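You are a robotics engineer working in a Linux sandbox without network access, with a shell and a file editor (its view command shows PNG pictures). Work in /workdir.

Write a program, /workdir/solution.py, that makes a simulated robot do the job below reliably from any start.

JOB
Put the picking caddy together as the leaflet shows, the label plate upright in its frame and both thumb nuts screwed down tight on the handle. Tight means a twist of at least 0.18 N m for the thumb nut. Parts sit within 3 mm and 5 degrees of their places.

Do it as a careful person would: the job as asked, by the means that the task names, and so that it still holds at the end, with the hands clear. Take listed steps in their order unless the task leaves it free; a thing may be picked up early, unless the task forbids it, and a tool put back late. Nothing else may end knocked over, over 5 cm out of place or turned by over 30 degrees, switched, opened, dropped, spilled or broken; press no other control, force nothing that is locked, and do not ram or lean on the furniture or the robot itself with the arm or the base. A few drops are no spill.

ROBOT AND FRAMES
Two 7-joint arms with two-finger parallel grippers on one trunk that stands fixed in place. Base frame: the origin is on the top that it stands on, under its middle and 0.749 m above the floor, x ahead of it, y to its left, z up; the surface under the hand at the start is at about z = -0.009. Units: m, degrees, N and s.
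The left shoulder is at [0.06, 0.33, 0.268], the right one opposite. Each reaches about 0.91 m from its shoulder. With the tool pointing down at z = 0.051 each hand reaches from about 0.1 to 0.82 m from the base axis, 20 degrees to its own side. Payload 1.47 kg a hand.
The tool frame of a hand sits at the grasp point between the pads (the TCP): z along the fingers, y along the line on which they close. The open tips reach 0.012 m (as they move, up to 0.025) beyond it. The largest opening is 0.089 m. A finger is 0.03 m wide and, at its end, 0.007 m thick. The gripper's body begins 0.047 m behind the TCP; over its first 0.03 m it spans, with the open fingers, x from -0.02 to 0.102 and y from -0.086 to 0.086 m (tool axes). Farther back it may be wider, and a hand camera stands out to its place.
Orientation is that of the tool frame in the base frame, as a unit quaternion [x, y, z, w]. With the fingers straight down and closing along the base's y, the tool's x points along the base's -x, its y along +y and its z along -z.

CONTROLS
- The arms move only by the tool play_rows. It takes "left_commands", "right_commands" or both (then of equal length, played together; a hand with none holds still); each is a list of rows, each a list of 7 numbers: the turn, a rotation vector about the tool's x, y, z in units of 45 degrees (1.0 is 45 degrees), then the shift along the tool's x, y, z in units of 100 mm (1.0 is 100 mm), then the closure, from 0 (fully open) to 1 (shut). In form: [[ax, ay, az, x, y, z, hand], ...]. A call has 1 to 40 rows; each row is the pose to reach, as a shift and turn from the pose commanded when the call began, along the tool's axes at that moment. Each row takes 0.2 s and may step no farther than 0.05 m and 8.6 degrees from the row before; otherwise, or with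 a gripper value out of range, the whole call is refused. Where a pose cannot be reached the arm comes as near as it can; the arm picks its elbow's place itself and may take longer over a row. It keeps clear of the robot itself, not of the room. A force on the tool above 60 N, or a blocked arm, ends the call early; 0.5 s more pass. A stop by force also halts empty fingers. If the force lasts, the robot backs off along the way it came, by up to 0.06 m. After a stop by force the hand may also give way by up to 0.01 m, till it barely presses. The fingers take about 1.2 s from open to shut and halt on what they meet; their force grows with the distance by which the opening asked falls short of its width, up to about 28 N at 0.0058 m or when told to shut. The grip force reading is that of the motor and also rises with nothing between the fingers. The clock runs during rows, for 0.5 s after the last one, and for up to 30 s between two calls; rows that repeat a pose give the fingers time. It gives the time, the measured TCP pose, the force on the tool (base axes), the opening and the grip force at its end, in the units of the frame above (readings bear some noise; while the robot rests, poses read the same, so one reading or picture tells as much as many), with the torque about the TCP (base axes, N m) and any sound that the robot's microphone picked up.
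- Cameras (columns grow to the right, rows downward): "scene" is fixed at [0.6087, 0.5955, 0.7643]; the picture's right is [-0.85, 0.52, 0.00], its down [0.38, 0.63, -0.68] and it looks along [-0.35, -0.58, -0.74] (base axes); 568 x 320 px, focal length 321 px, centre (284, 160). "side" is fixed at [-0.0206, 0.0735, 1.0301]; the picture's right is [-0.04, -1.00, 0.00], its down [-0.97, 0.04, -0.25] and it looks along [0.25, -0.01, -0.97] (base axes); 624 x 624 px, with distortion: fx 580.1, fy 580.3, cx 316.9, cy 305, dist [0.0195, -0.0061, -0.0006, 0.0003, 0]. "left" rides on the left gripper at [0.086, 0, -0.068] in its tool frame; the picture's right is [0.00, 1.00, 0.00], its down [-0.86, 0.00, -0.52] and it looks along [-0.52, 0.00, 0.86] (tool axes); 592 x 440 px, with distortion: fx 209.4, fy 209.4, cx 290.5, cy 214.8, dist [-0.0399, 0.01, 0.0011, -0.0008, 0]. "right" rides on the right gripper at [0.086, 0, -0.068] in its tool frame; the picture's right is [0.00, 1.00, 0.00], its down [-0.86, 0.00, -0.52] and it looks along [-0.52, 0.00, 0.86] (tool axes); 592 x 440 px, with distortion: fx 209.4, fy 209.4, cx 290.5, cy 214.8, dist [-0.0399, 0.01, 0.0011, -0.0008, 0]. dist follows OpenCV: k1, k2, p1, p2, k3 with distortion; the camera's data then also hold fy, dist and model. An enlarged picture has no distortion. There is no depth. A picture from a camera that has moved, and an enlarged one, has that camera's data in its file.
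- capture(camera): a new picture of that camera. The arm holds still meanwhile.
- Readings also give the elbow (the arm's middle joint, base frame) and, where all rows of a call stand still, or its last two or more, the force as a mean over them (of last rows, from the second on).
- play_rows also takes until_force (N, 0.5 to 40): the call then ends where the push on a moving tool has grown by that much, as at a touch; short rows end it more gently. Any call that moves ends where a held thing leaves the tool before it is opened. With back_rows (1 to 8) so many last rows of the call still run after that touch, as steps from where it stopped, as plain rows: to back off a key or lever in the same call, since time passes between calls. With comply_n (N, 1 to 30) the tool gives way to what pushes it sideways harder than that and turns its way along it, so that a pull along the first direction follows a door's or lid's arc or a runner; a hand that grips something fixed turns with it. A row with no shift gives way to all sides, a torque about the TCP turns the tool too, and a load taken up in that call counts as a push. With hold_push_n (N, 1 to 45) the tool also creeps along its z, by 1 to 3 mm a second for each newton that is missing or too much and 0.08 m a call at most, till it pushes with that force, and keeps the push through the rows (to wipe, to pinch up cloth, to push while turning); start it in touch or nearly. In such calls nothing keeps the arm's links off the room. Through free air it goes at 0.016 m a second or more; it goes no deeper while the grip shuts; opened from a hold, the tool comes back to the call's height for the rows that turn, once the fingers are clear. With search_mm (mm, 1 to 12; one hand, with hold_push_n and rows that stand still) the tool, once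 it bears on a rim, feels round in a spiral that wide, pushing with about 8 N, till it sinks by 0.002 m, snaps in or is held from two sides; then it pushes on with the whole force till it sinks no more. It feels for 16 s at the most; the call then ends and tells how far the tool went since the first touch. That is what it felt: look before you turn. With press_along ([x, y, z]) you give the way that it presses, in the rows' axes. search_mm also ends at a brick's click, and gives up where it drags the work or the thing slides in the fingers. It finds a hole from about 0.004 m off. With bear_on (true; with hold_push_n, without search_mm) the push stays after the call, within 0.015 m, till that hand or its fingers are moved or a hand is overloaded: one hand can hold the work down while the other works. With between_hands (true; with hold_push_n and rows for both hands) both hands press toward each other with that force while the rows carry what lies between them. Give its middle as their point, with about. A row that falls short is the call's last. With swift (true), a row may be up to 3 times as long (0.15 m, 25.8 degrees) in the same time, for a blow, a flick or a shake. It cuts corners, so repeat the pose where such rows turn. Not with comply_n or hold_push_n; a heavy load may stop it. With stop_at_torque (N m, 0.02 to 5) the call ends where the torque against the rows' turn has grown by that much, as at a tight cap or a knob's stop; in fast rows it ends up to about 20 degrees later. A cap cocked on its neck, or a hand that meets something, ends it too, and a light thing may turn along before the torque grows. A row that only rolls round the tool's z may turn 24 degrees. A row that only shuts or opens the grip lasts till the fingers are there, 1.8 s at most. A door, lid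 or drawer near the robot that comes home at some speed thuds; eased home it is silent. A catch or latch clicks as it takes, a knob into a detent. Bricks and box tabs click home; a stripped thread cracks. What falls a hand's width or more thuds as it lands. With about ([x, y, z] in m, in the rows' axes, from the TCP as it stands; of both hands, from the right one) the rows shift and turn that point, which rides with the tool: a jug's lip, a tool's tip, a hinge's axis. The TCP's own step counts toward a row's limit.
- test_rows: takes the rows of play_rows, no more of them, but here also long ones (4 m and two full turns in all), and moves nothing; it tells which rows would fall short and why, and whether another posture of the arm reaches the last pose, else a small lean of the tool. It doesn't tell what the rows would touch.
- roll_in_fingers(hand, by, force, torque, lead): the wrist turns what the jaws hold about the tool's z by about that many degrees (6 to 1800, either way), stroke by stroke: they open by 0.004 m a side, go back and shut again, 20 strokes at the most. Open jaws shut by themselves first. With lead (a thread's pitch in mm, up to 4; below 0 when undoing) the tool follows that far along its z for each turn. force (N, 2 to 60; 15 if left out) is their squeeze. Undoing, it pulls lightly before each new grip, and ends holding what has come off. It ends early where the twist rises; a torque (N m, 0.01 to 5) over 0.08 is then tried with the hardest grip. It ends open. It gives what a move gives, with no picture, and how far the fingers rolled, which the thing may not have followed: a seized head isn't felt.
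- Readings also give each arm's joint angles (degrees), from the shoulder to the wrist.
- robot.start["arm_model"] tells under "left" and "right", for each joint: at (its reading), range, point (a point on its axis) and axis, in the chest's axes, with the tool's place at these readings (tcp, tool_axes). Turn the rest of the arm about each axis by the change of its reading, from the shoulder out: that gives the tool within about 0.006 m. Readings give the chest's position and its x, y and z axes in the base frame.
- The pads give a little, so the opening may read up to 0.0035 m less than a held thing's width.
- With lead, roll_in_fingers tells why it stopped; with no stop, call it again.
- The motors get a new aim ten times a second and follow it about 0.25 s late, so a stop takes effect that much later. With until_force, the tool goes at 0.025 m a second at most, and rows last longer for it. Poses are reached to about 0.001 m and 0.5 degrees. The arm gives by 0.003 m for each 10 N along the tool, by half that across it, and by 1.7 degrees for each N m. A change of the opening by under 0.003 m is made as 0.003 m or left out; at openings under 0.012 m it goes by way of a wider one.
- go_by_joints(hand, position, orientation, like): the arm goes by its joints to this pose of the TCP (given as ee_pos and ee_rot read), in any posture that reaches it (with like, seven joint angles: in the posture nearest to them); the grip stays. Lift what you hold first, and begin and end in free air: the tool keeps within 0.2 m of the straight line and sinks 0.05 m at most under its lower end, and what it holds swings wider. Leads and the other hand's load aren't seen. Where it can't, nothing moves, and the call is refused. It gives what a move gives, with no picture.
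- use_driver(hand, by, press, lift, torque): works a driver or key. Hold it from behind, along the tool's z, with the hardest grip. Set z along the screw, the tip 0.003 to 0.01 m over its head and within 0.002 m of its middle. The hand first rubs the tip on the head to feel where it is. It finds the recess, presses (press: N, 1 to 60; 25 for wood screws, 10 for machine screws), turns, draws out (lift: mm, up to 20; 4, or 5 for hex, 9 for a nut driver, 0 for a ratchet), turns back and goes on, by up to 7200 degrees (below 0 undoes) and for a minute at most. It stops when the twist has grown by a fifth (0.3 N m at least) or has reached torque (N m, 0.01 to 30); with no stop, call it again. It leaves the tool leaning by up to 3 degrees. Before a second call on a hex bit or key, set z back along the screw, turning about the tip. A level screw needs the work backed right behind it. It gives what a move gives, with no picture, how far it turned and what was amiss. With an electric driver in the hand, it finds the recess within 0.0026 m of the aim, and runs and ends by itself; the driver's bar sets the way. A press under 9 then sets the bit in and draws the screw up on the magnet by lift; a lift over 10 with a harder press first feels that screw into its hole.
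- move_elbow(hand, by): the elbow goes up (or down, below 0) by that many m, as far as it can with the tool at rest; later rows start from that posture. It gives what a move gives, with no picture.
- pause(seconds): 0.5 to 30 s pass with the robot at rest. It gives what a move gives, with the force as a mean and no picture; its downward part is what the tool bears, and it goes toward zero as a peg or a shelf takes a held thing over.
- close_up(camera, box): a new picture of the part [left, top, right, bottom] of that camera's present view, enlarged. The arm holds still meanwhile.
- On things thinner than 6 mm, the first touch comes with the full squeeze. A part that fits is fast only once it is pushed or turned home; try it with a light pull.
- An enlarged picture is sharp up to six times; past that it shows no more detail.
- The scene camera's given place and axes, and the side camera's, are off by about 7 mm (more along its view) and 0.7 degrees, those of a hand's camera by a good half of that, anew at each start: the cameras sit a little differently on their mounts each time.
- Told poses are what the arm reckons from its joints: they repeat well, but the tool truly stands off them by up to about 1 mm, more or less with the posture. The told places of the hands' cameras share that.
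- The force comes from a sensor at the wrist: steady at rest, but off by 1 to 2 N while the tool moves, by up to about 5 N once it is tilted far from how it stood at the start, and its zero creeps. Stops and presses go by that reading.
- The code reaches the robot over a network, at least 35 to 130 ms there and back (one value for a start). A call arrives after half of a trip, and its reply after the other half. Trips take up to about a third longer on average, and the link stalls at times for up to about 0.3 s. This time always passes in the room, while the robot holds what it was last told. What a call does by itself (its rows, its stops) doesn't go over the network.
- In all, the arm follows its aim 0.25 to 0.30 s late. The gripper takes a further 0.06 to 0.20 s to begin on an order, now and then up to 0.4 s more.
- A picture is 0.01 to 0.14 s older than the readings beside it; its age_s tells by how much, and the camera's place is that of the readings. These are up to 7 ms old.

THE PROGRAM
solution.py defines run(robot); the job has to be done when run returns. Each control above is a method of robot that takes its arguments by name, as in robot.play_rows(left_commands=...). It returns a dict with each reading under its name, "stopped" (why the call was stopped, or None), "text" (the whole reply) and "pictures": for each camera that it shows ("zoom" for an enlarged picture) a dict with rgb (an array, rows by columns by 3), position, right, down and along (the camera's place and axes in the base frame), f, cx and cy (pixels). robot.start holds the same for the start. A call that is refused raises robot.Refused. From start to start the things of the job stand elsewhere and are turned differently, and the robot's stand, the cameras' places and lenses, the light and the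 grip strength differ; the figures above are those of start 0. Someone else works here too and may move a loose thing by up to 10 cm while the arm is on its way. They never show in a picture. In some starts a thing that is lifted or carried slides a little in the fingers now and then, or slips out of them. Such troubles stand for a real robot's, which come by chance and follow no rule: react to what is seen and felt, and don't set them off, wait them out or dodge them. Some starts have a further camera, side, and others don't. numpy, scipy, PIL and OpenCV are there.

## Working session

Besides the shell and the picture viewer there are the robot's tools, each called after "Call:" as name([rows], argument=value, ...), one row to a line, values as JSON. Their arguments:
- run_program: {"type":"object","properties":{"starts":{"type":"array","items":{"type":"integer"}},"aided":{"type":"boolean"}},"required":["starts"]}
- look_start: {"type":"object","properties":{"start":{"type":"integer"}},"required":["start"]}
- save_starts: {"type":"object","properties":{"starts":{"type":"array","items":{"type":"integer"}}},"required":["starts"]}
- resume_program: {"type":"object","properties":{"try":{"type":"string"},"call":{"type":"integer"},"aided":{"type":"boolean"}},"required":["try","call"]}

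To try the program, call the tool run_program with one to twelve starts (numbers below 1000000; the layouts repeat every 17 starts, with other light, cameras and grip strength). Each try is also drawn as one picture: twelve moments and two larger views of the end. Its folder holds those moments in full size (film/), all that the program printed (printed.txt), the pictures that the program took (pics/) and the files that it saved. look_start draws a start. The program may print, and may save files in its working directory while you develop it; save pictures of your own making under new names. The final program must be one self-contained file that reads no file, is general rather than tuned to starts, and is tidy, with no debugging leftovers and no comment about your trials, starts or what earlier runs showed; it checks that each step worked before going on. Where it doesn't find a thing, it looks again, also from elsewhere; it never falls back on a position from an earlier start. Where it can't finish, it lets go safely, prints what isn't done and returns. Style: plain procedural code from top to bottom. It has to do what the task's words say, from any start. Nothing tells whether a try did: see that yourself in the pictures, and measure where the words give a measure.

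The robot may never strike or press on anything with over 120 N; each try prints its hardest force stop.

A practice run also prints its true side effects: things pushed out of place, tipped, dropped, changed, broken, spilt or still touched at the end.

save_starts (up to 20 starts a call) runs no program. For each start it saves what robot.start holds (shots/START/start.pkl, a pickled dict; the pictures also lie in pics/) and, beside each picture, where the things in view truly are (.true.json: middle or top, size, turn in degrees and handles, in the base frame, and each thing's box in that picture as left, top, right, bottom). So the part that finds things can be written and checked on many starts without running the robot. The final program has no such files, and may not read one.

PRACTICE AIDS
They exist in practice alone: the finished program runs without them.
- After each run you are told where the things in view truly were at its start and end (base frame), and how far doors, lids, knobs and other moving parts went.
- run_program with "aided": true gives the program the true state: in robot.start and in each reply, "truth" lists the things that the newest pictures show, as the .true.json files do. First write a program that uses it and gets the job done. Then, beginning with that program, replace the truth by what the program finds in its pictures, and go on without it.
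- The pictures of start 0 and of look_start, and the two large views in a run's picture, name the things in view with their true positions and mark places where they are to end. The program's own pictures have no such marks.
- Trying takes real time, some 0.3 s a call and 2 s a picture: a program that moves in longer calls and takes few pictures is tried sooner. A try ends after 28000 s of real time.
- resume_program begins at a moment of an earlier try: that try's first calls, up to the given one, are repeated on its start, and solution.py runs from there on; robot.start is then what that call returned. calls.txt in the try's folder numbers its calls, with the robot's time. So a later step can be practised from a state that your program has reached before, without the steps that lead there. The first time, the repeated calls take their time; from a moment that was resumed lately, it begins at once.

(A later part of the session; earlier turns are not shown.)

```bash
cd /workdir && cat src/90_run.py
```

```text
# ---------------------------------------------------------------- taking and setting

def spy(job, hand, thing, what):  # DEBUG
    if not job.robot.start.get("truth"): return  # DEBUG
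    reply = job.robot.close_up(camera=hand, box=[150, 150, 430, 360] if thing.kind in ("divider", "label") else [230, 200, 350, 290] if thing.kind == "nut" else [70, 30, 510, 360])  # DEBUG
    names = {'partition': 'long partition', 'divider': 'short divider', 'label': 'label plate', 'handle': 'carry handle', 'nut': 'thumb nut'}  # DEBUG
    mid = placed(thing.pose, [0, 0, {'partition': 0.0335, 'label': 0.025, 'nut': 0.008}.get(thing.kind, 0.032)])  # DEBUG
    for t in sorted([t for t in reply.get("truth") or [] if t["name"] == names[thing.kind]], key=lambda t: np.linalg.norm(t["centre"] - mid))[:1]:  # DEBUG
        print("  spy", what, (tool(job, hand)[:3, :3].T @ (t["centre"] - mid) * 1e3).round(1), "tilt", t["tilt"], "in tub", (placed(inv(job.tub.pose), t["centre"]) * 1e3).round(1))  # DEBUG


def let_go(job, hand, grasp):
    """Open the fingers and draw them back."""
    if job.held and job.held.hand == hand:
        job.held.hand = job.held = None
    grip(job, hand, grasp.opening)
    follow(job, hand, [job.aim[hand] @ shift(z=-grasp.bite - 20 * MM)], 0.015)


def take(job, thing, hand, grasp):
    """Take a thing from where it rests, or from the other hand."""
    travel(job, hand, poised(thing, grasp))
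    lean = 0 if np.abs(thing.pose[2, :3]).max() > 0.9999 else 3
    freedom = leeway(3, 3, 1 + lean / 2, lean, lean, 20 if thing.kind == "nut" else 3)
    pivot = inv(thing.pose) @ shift(*(thing.pose @ grasp.anchor)[:3, 3])
    if not best_fit(job, thing, look_twice(job, hand, thing), freedom, pivot):
        raise Setback("it is not where it was")
    target = thing.pose @ grasp.pose
    stop = play(job, hand, subdivide(job.aim[hand], [poised(thing, grasp, 10 * MM), target, target], 0.035), until_force=6)
    if not stop:
        grip(job, hand, 0)
    error = inv(tool(job, hand)) @ target
    print("  gripped", job.reading[hand + "_width"], job.reading[hand + "_force"], (error[:3, 3] * 1e3).round(1))  # DEBUG
    if abs(job.reading[hand + "_width"] - grasp.width) > min(0.4 * grasp.width, 4 * MM):
        thing.missed.append(grasp.anchor)
        let_go(job, hand, grasp)
        raise Setback("the fingers did not get it")
    giver = (thing.hand, thing.grasp) if thing.hand else None
    job.held, thing.hand = thing, hand
    thing.grasp = altered(grasp, pose=grasp.pose @ inv(shift(error[0, 3], 0, error[2, 3]) @ turn(y=twist(error)[1])))
    if giver:
        let_go(job, *giver)


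def lift(job, thing):
    """Lift a thing off gently, and let go if it is caught on something."""
    hand, start = thing.hand, job.aim[thing.hand]
    if play(job, hand, [raised(start, 10 * MM)], until_force=15):
        thing.missed.append(thing.grasp.anchor)
        play(job, hand, subdivide(job.aim[hand], [start], 0.01), until_force=30)
        let_go(job, hand, thing.grasp)
        raise Setback("it is caught on something")
    raise_elbow(job, hand)


def drag(job, thing):
    """Draw a thing that no hand can take into the open, under the tips of shut fingers."""
    plan = plan_drag(job, thing)
    if plan is None:
        raise Setback("no hand can get at it")
    hand, start, end = plan
    travel(job, hand, raised(start, 20 * MM))
    play(job, hand, subdivide(job.aim[hand], [raised(start, -8 * MM)], 1.5 * MM), until_force=3)
    print("  touch", ((tool(job, hand) - start)[:3, 3] * 1e3).round(1), job.reading[hand + "_force"])  # DEBUG
    step = end @ inv(start)
    play(job, hand, subdivide(job.aim[hand], [step @ job.aim[hand]], 4 * MM),
         hold_push_n=6, press_along=(-job.aim[hand][2, :3]).tolist())
    print("  dragged", ((tool(job, hand) - end)[:3, 3] * 1e3).round(1), job.reading[hand + "_force"])  # DEBUG
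    thing.pose, thing.lost = step @ thing.pose, True
    follow(job, hand, [raised(job.aim[hand], 25 * MM)], 0.01)


def check_hold(job, thing, views, play, tries=8):
    """See how a thing sits in the fingers now. Tells whether the views show that."""
    seen = best_fit(job, thing, views, play, thing.grasp.anchor @ shift(z=8 * MM), tries)
    thing.grasp = altered(thing.grasp, pose=inv(thing.pose) @ tool(job, thing.hand))
    return seen


def hold_out(job, thing, goal, second):
    """Hold a thing out to the other hand, which comes up to look at it."""
    other = OTHER[thing.hand]
    travel(job, thing.hand, goal @ thing.grasp.pose)
    take_turn(job, other, second.opening)
    travel(job, other, poised(thing, second, 60 * MM))
    thing.measured = check_hold(job, thing, look_twice(job, other, thing), leeway(10, 1, 10, 1, 18, 1), 60)


def lower(job, thing, goal, entry, force):
    """Lower a held thing till it bears, gently at its guides and at the end. Gives its height over the goal."""
    target, rows = goal @ thing.grasp.pose, [job.aim[thing.hand]]
    for height, stride in ((entry + 10 * MM, 5), (entry - 5 * MM, 1.5), (10 * MM, 5), (-4 * MM, 1.5)):
        if height < rows[-1][2, 3] - target[2, 3]:
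            rows += subdivide(rows[-1], [raised(target, height)], stride * MM)
    play(job, thing.hand, rows[1:], until_force=force)
    print("  down", ((inv(goal) @ thing.pose)[:3, 3] * 1e3).round(1), job.reading[thing.hand + "_force"], job.reading[thing.hand + "_ft_torque"])  # DEBUG
    return thing.pose[2, 3] - goal[2, 3]


def set_down(job, thing, goal):
    hand = thing.hand
    travel(job, hand, raised(goal @ thing.grasp.pose, 25 * MM))
    lower(job, thing, goal, 0, 4)
    let_go(job, hand, thing.grasp)
    thing.pose, thing.measured = goal, True


def feel_in(job, thing, goal):
    """Feel round for the way in. Gives the thing's height over the goal."""
    hand = thing.hand
    play(job, hand, [job.aim[hand]] * 10, hold_push_n=8, search_mm=4, press_along=(-job.aim[hand][2, :3]).tolist())
    print("  feel", ((inv(goal) @ thing.pose)[:3, 3] * 1e3).round(1), job.reading[hand + "_force"])  # DEBUG
    return thing.pose[2, 3] - goal[2, 3]


def insert(job, thing, seat):
    """Bring a held thing over its seat, take a close look, and lower it in."""
    hand, shape = thing.hand, thing.shape
    hover = raised(job.tub.pose @ seat @ thing.grasp.pose, shape.entry + 25 * MM)
    play = {"handle": leeway(0, 0, 12, 2, 3, 0.5), "nut": leeway(0, 1, 9)}.get(thing.kind, leeway(0, 1, 0))
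    travel(job, hand, hover)
    for _ in range(2):
        best_fit(job, job.tub, look_at(job, hand, job.tub), leeway(2, 2, 0, 0, 0, 0.5), tries=4)
        check_hold(job, thing, look_at(job, hand, thing), play)
        spy(job, hand, thing, "hover")  # DEBUG
        goal = job.tub.pose @ seat
        if lower(job, thing, goal, shape.entry, 7) < shape.slack or feel_in(job, thing, goal) < shape.slack:
            return
        spy(job, hand, thing, "stuck")  # DEBUG
        follow(job, hand, [raised(job.aim[hand], hover[2, 3] - job.aim[hand][2, 3])], 0.005)
    thing.measured = False
    raise Setback("it does not go in")


def screw_down(job, nut):
    """Turn a nut that is held on its stud till it is tight."""
    hand = nut.hand
    for _ in range(5):
        job.reading = job.robot.roll_in_fingers(hand=hand, by=1080, force=20, torque=0.26, lead=1.0)
        job.aim[hand] = tool(job, hand)
        print("  roll", [l for l in job.reading["text"].split("\n") if not l.startswith(("left", "right", "chest", "clock"))])  # DEBUG
        if job.reading["stopped"]:
            break
    nut.tight = "torque asked for" in (job.reading["stopped"] or "")


# ---------------------------------------------------------------- the job

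def offset(job, thing, seat):
    """How far a thing is from its seat, sideways and in height."""
    x, y, z = np.abs(placed(inv(job.tub.pose @ seat), thing.pose[:3, 3]))
    return max(x, y), z


def is_seated(job, thing, seat):
    upright = min(apart(thing.pose, pose)[1] for pose in turned(thing, job.tub.pose @ seat)) < 4
    return not thing.hand and max(offset(job, thing, seat)) < 2.8 * MM and (thing.tight if thing.kind == "nut" else upright)


def advance(job, thing, seat):
    """Take one step toward getting a thing into its seat."""
    plan = plan_carry(job, thing, seat)
    if plan is None and thing.hand:
        raise Setback("there is no way on with it")
    if plan is None:
        drag(job, thing)
        return
    hand, resting = plan.hand, not thing.hand
    aside, height = offset(job, thing, seat)
    on_stud = thing.kind == "nut" and aside < 4 * MM and height < thing.shape.slack
    if hand != thing.hand:
        take(job, thing, hand, plan.grasp)
    if resting and not on_stud:
        lift(job, thing)
    park(job, OTHER[hand])
    if plan.purpose == "hand":
        hold_out(job, thing, plan.goal, plan.second)
    elif plan.purpose == "table":
        set_down(job, thing, plan.goal)
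    else:
        seat = inv(job.tub.pose) @ plan.goal
        if on_stud:
            screw_down(job, thing)
        else:
            insert(job, thing, seat)
        let_go(job, hand, thing.grasp)
        thing.pose = job.tub.pose @ seat
        play = {"nut": leeway(2, 2, 8, 0, 0, 22), "handle": leeway(2, 2, 6, 0, 1, 1)}.get(thing.kind, leeway(1, 2, 5, 0, 0, 2))
        if not best_fit(job, thing, look_twice(job, hand, thing), play, tries=16):
            raise Setback("it is not in its place")
        spy(job, hand, thing, "in")  # DEBUG


def install(job, thing, seat):
    """Get a thing into its seat, whatever befalls it on the way. Tells whether it is there."""
    for _ in range(14):
        try:
            if thing.lost:
                search(job, thing)
            if thing.lost:
                return False
            if not is_seated(job, thing, seat):
                advance(job, thing, seat)
            if not thing.lost and is_seated(job, thing, seat):
                print("DONE", thing.kind)  # DEBUG
                thing.pose, thing.seated = job.tub.pose @ seat, True
                return True
        except (Setback, job.robot.Refused) as setback:
            print("SETBACK", thing.kind, setback)  # DEBUG
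            if "no hand can" in str(setback): break  # DEBUG
            thing.lost = thing.hand is None
    return False


def begin(robot):
    job = SimpleNamespace(robot=robot, reading=robot.start, opening=dict.fromkeys(HANDS, WIDEST), parked=set(),
                          correction=dict.fromkeys(HANDS, np.eye(4)), lens={}, things=[], fixtures=list(STAND),
                          table=-5 * MM, held=None)
    np.set_printoptions(suppress=True, linewidth=200, legacy="1.25")  # DEBUG
    job.aim = {hand: tool(job, hand) for hand in HANDS}
    for hand in HANDS:
        up = raised(job.aim[hand], max(0.32 - job.aim[hand][2, 3], 0))
        follow(job, hand, [up, up @ turn(z=job.reading[hand + "_joint angles"][6] * SIDE[hand] / 3)])
        park(job, hand)
    take_stock(job)
    return job


def run(robot):
    job = begin(robot)
    for kind, seat in SEATS:
        thing = min((thing for thing in job.things if thing.kind == kind and not thing.seated), key=lambda thing: thing.pose[1, 3])
        if not install(job, thing, seat):
            print("FAILED", kind)
            return
    for hand in HANDS:
        park(job, hand)
    print("ALL DONE")
```

```bash
cd /workdir && cat src/25_vision.py src/27_find.py src/28_fallen.py
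```

```text
# ---------------------------------------------------------------- cameras

def distort(points, dist):
    x, y = points[..., 0], points[..., 1]
    r2 = np.minimum(x * x + y * y, 6)
    gain = 1 + r2 * (dist[0] + r2 * (dist[1] + r2 * dist[4]))
    return np.stack([x * gain + 2 * dist[2] * x * y + dist[3] * (r2 + 2 * x * x),
                     y * gain + 2 * dist[3] * x * y + dist[2] * (r2 + 2 * y * y)], -1)


def project(view, points):
    local = (points - view.pose[:3, 3]) @ view.pose[:3, :3]
    flat = np.where(local[..., 2:] > 0.01, local[..., :2] / np.maximum(local[..., 2:], 0.01), 9)
    return distort(np.clip(flat, -9, 9), view.dist) * view.focal + view.centre


def make_view(picture, hand_pose, opening, correction):
    pose = shift(*picture["position"])
    axes = np.column_stack([picture["right"], picture["down"], picture["along"]])
    pose[:3, :3] = Rotation.from_matrix(axes).as_matrix()
    return SimpleNamespace(
        rgb=picture["rgb"], pose=pose @ correction, tool=hand_pose, opening=opening,
        image=cv2.GaussianBlur(picture["rgb"].astype(np.float32), (0, 0), 0.7),
        focal=np.array([picture["f"], picture.get("fy", picture["f"])]),
        centre=np.array([picture["cx"], picture["cy"]]) - 0.5, dist=picture.get("dist", np.zeros(5)))


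def sample(image, pixels):
    grid = pixels.reshape(len(pixels), -1, 2).astype(np.float32)
    values = cv2.remap(image, grid, None, cv2.INTER_LINEAR, borderMode=cv2.BORDER_REPLICATE)
    return values.reshape(pixels.shape[:-1] + image.shape[2:])


def free_sight(view, points, boxes, margin):
    """What share of the way to each point a camera sees, before its hand or one of the boxes comes between."""
    own = [(centre, half + margin) for centre, half in moved(view.tool, hand_boxes(view.opening)[:-2])]
    rays, share = points - view.pose[:3, 3], np.ones(len(points))
    for centre, half in own + list(boxes):
        eye = placed(inv(centre), view.pose[:3, 3])[:, None]
        step = 1 / (centre[:3, :3].T @ rays.T + 1e-12)
        slack = np.abs(step) * half[:, None]
        enter, leave = (-eye * step - slack).max(0), (-eye * step + slack).min(0)
        share = np.where((enter > leave) | (leave < 0), share, np.minimum(share, enter))
    return share


def in_sight(view, points, boxes=(), margin=1 * MM):
    """Which points lie in the picture and are not hidden."""
    pixels = project(view, points)
    seen = np.all((pixels > 3) & (pixels < np.array(view.rgb.shape[1::-1]) - 4), -1)
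    seen[seen] = free_sight(view, points[seen], boxes, margin) > 0.99
    return seen


# ---------------------------------------------------------------- fitting shapes to pictures

def outline(view, edges, pose, boxes=(), facing=0.01):
    """The edge samples that a view shows: their numbers, points, pixels and normals in the picture."""
    points = placed(pose, edges[:, :3])
    along, face, other_face = (edges[:, k:k + 3] @ pose[:3, :3].T for k in (3, 6, 9))
    sight = unit(view.pose[:3, 3] - points)
    points = points + edges[:, 12:] * unit(np.cross(along, sight))
    in_front = np.maximum((face * sight).sum(1), (other_face * sight).sum(1)) > facing
    index = np.flatnonzero(in_front & (np.abs((along * sight).sum(1)) < 0.985) & in_sight(view, points, boxes))
    pixels = project(view, points[index])
    ahead = unit(project(view, points[index] + 1e-4 * along[index]) - pixels)
    return index, points[index], pixels, ahead[:, ::-1] * [-1, 1]


def nearest_steps(view, pixels, normals, reach):
    """The strongest step in colour within reach of each pixel, along its normal: offset, and strength from 0 to 1."""
    offsets = np.arange(-int(reach.max()) - 3, int(reach.max()) + 4.0)
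    grid = (pixels[:, None, None] + offsets[:, None, None] * normals[:, None, None]
            + np.arange(-2.0, 3)[:, None] * (normals[:, ::-1] * [-1, 1])[:, None, None])
    colour = sample(view.image, grid).mean(2)
    step = np.linalg.norm(colour[:, 2:] - colour[:, :-2], axis=-1)
    before, here, after, offsets = step[:, :-2], step[:, 1:-1], step[:, 2:], offsets[2:-2]
    where = offsets + 0.5 * (after - before) / np.maximum(2 * here - before - after, 1e-6)
    strength = here ** 2 / (here ** 2 + (6 + 0.08 * colour[:, 2:-2].mean(-1)) ** 2)
    strength *= (here >= before) & (here > after) & (np.abs(where) <= reach[:, None])
    best = np.argmax(strength * here ** 0.3 * np.exp(-(offsets / reach[:, None]) ** 2), 1)[:, None]
    strength = np.take_along_axis(strength, best, 1)[:, 0]
    return np.where(strength > 0, np.take_along_axis(where, best, 1)[:, 0], 0), strength


def nudged(pose, change):
    """The pose shifted (m) and turned (radians) in its own axes."""
    return pose @ shift(*change[:3]) @ turn(*np.degrees(change[3:]))


def leeway(x=0.0, y=0.0, z=0.0, about_x=0.0, about_y=0.0, about_z=0.0):
    """How far a pose may be off in its own axes, given in mm and degrees."""
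    return np.r_[np.array([x, y, z]) * MM, np.radians([about_x, about_y, about_z])] + 1e-7


def fit(edges, pose, views, play, boxes=(), reaches=(3.0, 2.0, 1.2, 0.7, 0.5), pivot=np.eye(4), guess=np.zeros(6)):
    """Draw a shape's edges onto those in the views, within a play in the axes of a pivot on the shape.

    Gives the pose and the share of the outline that is there."""
    start, total, support = pose @ pivot, guess.copy(), 0.0
    pose = nudged(start, total) @ inv(pivot)
    for reach in reaches:
        slopes, misses, weights, scales = [], [], [], []
        for view in views:
            _, points, pixels, normals = outline(view, edges, pose, boxes)
            if len(points) == 0:
                continue
            depth = (points - view.pose[:3, 3]) @ view.pose[:3, 2]
            span = np.maximum(reach * MM * view.focal[0] / depth, 1.2 + reach)
            miss, strength = nearest_steps(view, pixels, normals, span)
            slope = np.stack([((project(view, points + 1e-5 * axis) - pixels) * normals).sum(1) * 1e5
                              for axis in (pose @ pivot)[:3, :3].T], 1)
            slopes.append(np.c_[slope, np.cross(placed(inv(pose @ pivot), points), slope)])
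            misses.append(miss)
            weights.append(strength)
            scales.append(span / 2)
        if not slopes:
            return pose, 0.0
        slope, miss, strength, scale = (np.concatenate(part) for part in (slopes, misses, weights, scales))
        change = np.zeros(6)
        for slack in (2.0, 1.0, 0.7):
            weight = strength / (1 + ((miss - slope @ change) / (slack * scale)) ** 2) / scale
            normal = slope.T @ (slope * weight[:, None]) + np.diag(play ** -2.0)
            change = np.linalg.solve(normal, slope.T @ (weight * miss) - total / play ** 2)
        total += change
        pose = nudged(start, total) @ inv(pivot)
        support = (strength * np.exp(-((miss - slope @ change) / scale) ** 2)).sum() / (len(miss) + 5)
    return pose, support


# ---------------------------------------------------------------- calibrating a hand camera

def dome_rays(pixels):
    """The directions that the pixels of a stereographic picture of the lower half space stand for."""
    flat = (pixels - 500) / 460
    square = (flat ** 2).sum(-1, keepdims=True)
    return np.concatenate([2 * flat, square - 1], -1) / (1 + square)


def dome_picture(view):
    """A view turned to the base's axes, as local contrast, and the mask of what it shows."""
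    rays = dome_rays(np.stack(np.meshgrid(np.arange(1000.0), np.arange(1000.0)), -1)) + view.pose[:3, 3]
    grey = sample(np.log(view.image.mean(2) + 20), project(view, rays))
    grey = cv2.GaussianBlur(grey, (0, 0), 0.7) - cv2.GaussianBlur(grey, (0, 0), 4)
    grey /= np.sqrt(cv2.GaussianBlur(grey * grey, (0, 0), 8) + 0.03 ** 2)
    mask = cv2.resize(in_sight(view, rays[2::5, 2::5], margin=6 * MM).astype(np.uint8), (1000, 1000))
    return np.clip(128 + 45 * grey, 0, 255).astype(np.uint8), cv2.erode(mask, np.ones((19, 19)))


def common_marks(views):
    """Marks followed through several views: their rays in each camera's axes, and where each is seen."""
    images, masks = zip(*(dome_picture(view) for view in views))
    tracks = []
    for i, view in enumerate(views):
        marks = cv2.goodFeaturesToTrack(images[i], 150, 0.05, 10, mask=masks[i], blockSize=7)[:, 0]
        rays = dome_rays(marks.astype(float))
        guess = view.pose[:3, 3] + rays * view.pose[2, 3] / np.maximum(-rays[:, 2:], 0.4)
        track = np.full((len(marks), len(views), 2), np.nan)
        for j, other in enumerate(views):
            ray = unit(guess - other.pose[:3, 3])
            start = (500 + 460 * ray[:, :2] / (1 - ray[:, 2:])).astype(np.float32)
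            found, ok, _ = cv2.calcOpticalFlowPyrLK(images[i], images[j], marks, start, winSize=(13, 13),
                                                    maxLevel=2, flags=cv2.OPTFLOW_USE_INITIAL_FLOW)
            for k in np.flatnonzero(ok[:, 0] & sample(masks[j], found) & (np.abs(found - 500).max(1) < 490)):
                patches = cv2.getRectSubPix(images[i], (15, 15), marks[k]), cv2.getRectSubPix(images[j], (15, 15), found[k])
                if cv2.matchTemplate(*patches, cv2.TM_CCOEFF_NORMED)[0, 0] > 0.85:
                    track[k, j] = found[k]
        tracks.append(track)
    tracks = np.concatenate(tracks)
    tracks = tracks[np.isfinite(tracks[..., 0]).sum(1) >= 3]
    axes = np.array([view.pose[:3, :3] for view in views])
    return np.einsum("mvi,vij->mvj", dome_rays(np.nan_to_num(tracks)), axes), np.isfinite(tracks[..., 0])


def calibrate(views):
    """The correction to a hand camera's place that makes its views agree."""
    rays, seen = common_marks(views)
    poses = np.array([view.pose for view in views])
    prior = np.r_[leeway(5, 5, 8, 0.6, 0.6, 0.6), np.tile(leeway(0.2, 0.2, 0.2, 0.02, 0.02, 0.02), len(views))]

    def intersect(errors):
        errors = errors[:6] + errors[6:].reshape(-1, 6)
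        eyes = poses[:, :3, 3] + np.einsum("vij,vj->vi", poses[:, :3, :3], errors[:, :3])
        axes = poses[:, :3, :3] @ Rotation.from_rotvec(errors[:, 3:]).as_matrix()
        sight = np.einsum("vij,mvj->mvi", axes, rays) * seen[..., None]
        spread = np.eye(3) * (seen.sum(1) + 1e-9)[:, None, None] - sight.transpose(0, 2, 1) @ sight
        pull = seen @ eyes - (sight * (sight * eyes).sum(-1, keepdims=True)).sum(1)
        marks = np.linalg.solve(spread, pull[..., None]).transpose(0, 2, 1)
        return marks[:, 0], (unit(marks - eyes) - sight) * seen[..., None] * views[0].focal[0]

    errors = np.zeros(len(prior))
    for limit in (8, 3, 1.2, 0.7):
        good = np.linalg.norm(intersect(errors)[1], axis=-1).max(1) < limit
        rays, seen = rays[good], seen[good]
        errors = least_squares(lambda e: np.r_[2 * intersect(e)[1][seen].ravel(), e / prior], errors,
                               x_scale=prior, loss="soft_l1", max_nfev=6).x
    print("marks", len(seen), (errors[:3] * 1e3).round(1), np.degrees(errors[3:6]).round(2))  # DEBUG
    return nudged(np.eye(4), errors[:6])


# ---------------------------------------------------------------- finding things

def likeness(colour, rgb):
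    """How well pixels go with the name of a colour, from 0 to 1."""
    r, g, b = np.moveaxis(rgb + 4, -1, 0)
    most = np.maximum(np.maximum(r, g), b)
    grey = np.minimum(np.minimum(r, g), b) / most
    first, second = {"green": (g / r - 1.2, g / b - 1.0), "dark": (grey - 0.5 - most / 800, 1 - most / 165),
                     "light": (grey - 0.62, most / 80 - 1), "yellow": (0.25 - np.abs(g / r - 0.93), 0.7 - grey),
                     "orange": (0.8 - g / r, 0.6 - grey)}[colour]
    return np.clip(0.5 + 5 * np.minimum(first, second), 0, 1)


def traits(image, colour):
    """For each pixel the direction of its edge (as a doubled angle) and its likeness to a colour."""
    dx, dy = np.gradient(image, axis=(0, 1))
    xx, xy, yy = (np.einsum("ijk,ijk->ij", a, b) for a, b in ((dx, dx), (dx, dy), (dy, dy)))
    size = xx + yy + (3 + 0.05 * image[..., 1]) ** 2
    return np.dstack([(xx - yy) / size, 2 * xy / size, likeness(colour, image)])


def plan_view(views, grid, colour):
    """The traits that the views agree on in a level plane."""
    total, weights = 0, 0.3
    for view in views:
        steep = -unit(grid[::4, ::4] - view.pose[:3, 3])[..., 2]
        weight = in_sight(view, grid[::4, ::4], STAND, 4 * MM) * np.clip(2.5 * steep - 1.2, 0, 1)
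        if weight.any():
            weight = cv2.resize(weight, grid.shape[1::-1])[..., None]
            total = total + weight * traits(sample(view.image, project(view, grid)), colour)
            weights = weights + weight
    return cv2.GaussianBlur((0 * grid + total / weights).astype(np.float32), (0, 0), 0.8)


def colour_share(shape, pose, views, boxes):
    """How well the views show a shape's colour at its spots and, where they face them, not at its blanks."""
    def colours(view, points):
        return sample(view.image, project(view, points))[in_sight(view, points, boxes)]

    spots = np.concatenate([colours(view, placed(pose, shape.spots)) for view in views])
    blanks = np.zeros((0, 3))
    for view in views if len(shape.blanks) else ():
        points = outline(view, shape.blanks, pose, boxes, facing=0.8)[1]
        blanks = np.vstack([blanks, colours(view, points)]) if len(points) else blanks
    good, bad = (likeness(shape.colour, found).sum() / (len(found) + 1) for found in (spots, blanks))
    return good * min(1.5 * (1 - bad), 1)


def find(shape, views, low, high, table, boxes, count):
    """The best poses of a shape between two corners of the table."""
    cell, level = 2 * MM, table + shape.foot + shape.level
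    edges = shape.edges[(np.abs(shape.edges[:, 2] - shape.level) < 2 * MM) & (np.abs(shape.edges[:, 5]) < 0.1)]
    rim = int(np.hypot(*shape.edges[:, :2].T).max() / cell) + 2
    axes = [np.arange(a - rim * cell, b + rim * cell, cell) for a, b in zip(low, high)]
    grid = np.stack(np.meshgrid(*axes, [level], indexing="ij"), -1)[:, :, 0]
    plan = plan_view(views, grid, shape.colour)
    scores = np.full(np.array(plan.shape[:2]) - 2 * rim, -9.0)
    yaws = np.zeros_like(scores)
    for yaw in np.arange(0, shape.period, 130 / rim):
        pattern = np.zeros((2 * rim + 1, 2 * rim + 1, 3), np.float32)
        (i, j), (k, m) = (np.round(placed(turn(z=yaw), points)[:, :2] / cell + rim).astype(int).T
                          for points in (edges[:, :3], shape.spots))
        x, y, _ = placed(turn(z=yaw), edges[:, 3:6]).T
        np.add.at(pattern, (i, j), np.c_[y * y - x * x, -2 * x * y, 0 * x] / len(i))
        np.add.at(pattern, (k, m, 2), 0.3 / len(k))
        score = cv2.matchTemplate(plan, pattern, cv2.TM_CCORR)
        yaws[score > scores] = yaw
        scores = np.maximum(scores, score)
    found = []
    for _ in range(count + 3):
        i, j = np.unravel_index(np.argmax(scores), scores.shape)
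        first = scores[i, j]  # DEBUG
        cv2.circle(scores, (int(j), int(i)), 10, -9, -1)
        pose = shift(*grid[i + rim, j + rim, :2], table + shape.foot) @ turn(z=yaws[i, j])
        pose, support = fit(shape.edges, pose, views, leeway(8, 8, 4, 0, 0, 5), boxes, (8, 5, 3, 1.5, 0.8))
        share = colour_share(shape, pose, views, boxes)
        CANDIDATES.append((pose, first, support, share))  # DEBUG
        if support > 0.3 and share > 0.5:
            found.append((support * share, pose))
    best = []
    for _, pose in sorted(found, key=lambda entry: -entry[0]):
        if all(apart(pose, other)[0] > 20 * MM for other in best):
            best.append(pose)
    return best[:count]
CANDIDATES = []  # DEBUG


def clues(view, colour, boxes):
    """An enlarged picture's traits, and as a fourth layer the depth to which nothing known hides things."""
    pixels = np.stack(np.meshgrid(*(np.arange(1.5, size, 4) for size in view.rgb.shape[1::-1])), -1)
    points = placed(view.pose, np.insert((pixels - view.centre) / view.focal, 2, 1, -1))
    depth = free_sight(view, points.reshape(-1, 3), boxes, 2 * MM).reshape(points.shape[:2]).astype(np.float32)
    return traits(view.image, colour), cv2.resize(depth, view.rgb.shape[1::-1], interpolation=cv2.INTER_NEAREST)


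def rate(shape, poses, views, layers):
    """Score many poses of a shape by the edges and the colour that the views have there."""
    edges = shape.edges[::len(shape.edges) // 45]
    samples = np.vstack([edges, np.c_[shape.spots, np.tile(np.r_[X, Z, -Z, 0], (len(shape.spots), 1))]]).T.astype(np.float32)
    total = count = 0
    for view, layer in zip(views, layers):
        local = (inv(view.pose) @ poses)[:, :3].astype(np.float32).swapaxes(0, 1)
        x, y, z = local[..., :3] @ samples[:3] + local[..., 3:]
        dx, dy, dz = local[..., :3] @ samples[3:6]
        dx, dy = dx - x * dz / z, dy - y * dz / z
        length = np.sqrt(dx * dx + dy * dy + 0.01)
        dx, dy = dx / length, dy / length
        eye = -(local[..., :3] * local[..., 3:]).sum(0)
        facing = np.maximum(*(eye @ face - (samples[:3] * face).sum(0) for face in (samples[6:9], samples[9:12]))) > 0
        u, v = (offset * float(view.focal[0]) / z + float(centre)
                for offset, centre in zip((x - samples[12] * dy, y + samples[12] * dx), view.centre))
        cosine, sine, colour, depth = cv2.split(cv2.remap(layer, u, v, cv2.INTER_NEAREST))
        value = cosine * (dx * dx - dy * dy) - 2 * sine * dx * dy
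        value[:, len(edges):] = colour[:, len(edges):]
        seen = facing & (z < depth + 4 * MM)
        total, count = total + value * seen, count + seen.astype(np.float32)
    edge, colour = (total[:, part].sum(1) / (count[:, part] + 0.15 * len(views)).sum(1)
                    for part in (slice(len(edges)), slice(len(edges), None)))
    return (edge + 0.1) * (colour + 0.2)


def middle(shape):
    return shift(*(shape.edges[:, :3].min(0) + shape.edges[:, :3].max(0)) / 2)


def scatter(places, turns):
    poses = np.tile(np.eye(4), (len(places), 1, 1))
    poses[:, :3, 3], poses[:, :3, :3] = places, turns.as_matrix()
    return poses


def is_vacant(shape, pose, boxes, taken):
    """Whether a pose is neither inside something known nor that of another thing of this shape."""
    centre = middle(shape)
    return (all(apart(pose @ centre, other @ centre)[0] > 15 * MM for other in taken)
            and clearance(moved(pose, shape.boxes), boxes) > -6 * MM)


def find_fallen(shape, views, point, spread, boxes, taken):
    """Likely poses of a shape that lies any way round near a point on the table: many guesses, improved by chance."""
    chance, centre, count = np.random.default_rng(0), middle(shape), 90000
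    hull = placed(inv(centre), shape.edges[::5, :3]).T
    strides = 8 * MM / np.r_[1, 1, 1, np.sqrt((hull ** 2).sum(0) - hull ** 2).max(1)]

    def lowest(poses):
        return (poses[:, 2, :3] @ hull).min(1) + poses[:, 2, 3] - point[2]

    angles = chance.uniform(0, 360, (count, 3))
    angles[:count // 2, 1:] = chance.choice([(90, 0), (90, 0), (0, 0), (180, 0)], count // 2)
    poses = scatter(point + chance.uniform(-spread, spread, (count, 3)), Rotation.from_euler("ZXY", angles, degrees=True))
    poses[:, 2, 3] += 0.08 * chance.random(count) ** 4 - lowest(poses)
    found = [clues(view, shape.colour, boxes) for view in views]
    for blur, kept, rounds in ((4, 20000, 12), (3, 5000, 40), (1.5, 1200, 80)):
        layers = [np.dstack([cv2.GaussianBlur(layer, (0, 0), blur) * np.float32([blur, blur, 2]) / 2, depth]) for layer, depth in found]
        scores = np.concatenate([rate(shape, part @ inv(centre), views, layers) for part in np.array_split(poses, 10)])
        for pose in taken:
            scores[np.linalg.norm((poses - pose @ centre)[:, :3, 3], axis=1) < 15 * MM] = 0
        best = np.argsort(-scores)[:kept]
        poses, scores = poses[best], scores[best]
        for _ in range(rounds):
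            steps = chance.normal(0, strides, (kept, 6)) * (chance.random((kept, 6)) < 0.5) * chance.uniform(0.1, blur / 3, (kept, 1))
            others = poses @ scatter(steps[:, :3], Rotation.from_rotvec(steps[:, 3:]))
            others[:, 2, 3] -= np.minimum(lowest(others), 0)
            ratings = rate(shape, others @ inv(centre), views, layers)
            poses[ratings > scores] = others[ratings > scores]
            scores = np.maximum(scores, ratings)
    likely = []
    while scores.any() and len(likely) < 12:
        pose = poses[np.argmax(scores)]
        alike = np.abs((poses * pose)[:, :3, :3].sum(1)).min(1) > 0.95
        scores[alike & (np.linalg.norm((poses - pose)[:, :3, 3], axis=1) < 8 * MM)] = 0
        if is_vacant(shape, pose @ inv(centre), boxes, taken):
            likely.append(pose @ inv(centre))
    return likely


def ranked(shape, poses, views, boxes, taken):
    """Fit some poses freely. Gives their merits and the fitted poses, best first."""
    results = []
    for start in poses:
        pose, support = fit(shape.edges, start, views, leeway(5, 5, 5, 8, 8, 8), boxes, (4, 3, 2, 1.2, 1), middle(shape))
        shown = np.mean([len(outline(view, shape.edges, pose, boxes)[0]) for view in views]) / len(shape.edges)
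        if is_vacant(shape, pose, boxes, taken):
            results.append((support * colour_share(shape, pose, views, boxes) * min(shown / 0.4, 1), pose))
    return sorted(results, key=lambda result: -result[0])


def chamfer_support(shape, pose, views, boxes):
    """How well the views show the cut corners that mark a plate's lower edge."""
    slanted = shape.edges[np.abs(np.abs(shape.edges[:, 5]) - 0.707) < 0.01]
    poses = [fit(shape.edges, pose, [view], leeway(1, 1, 1), boxes, (1, 0.7, 0.4))[0] for view in views]
    return np.mean([fit(slanted, own, [view], leeway(), boxes, (0.4,))[1] for own, view in zip(poses, views)])
```

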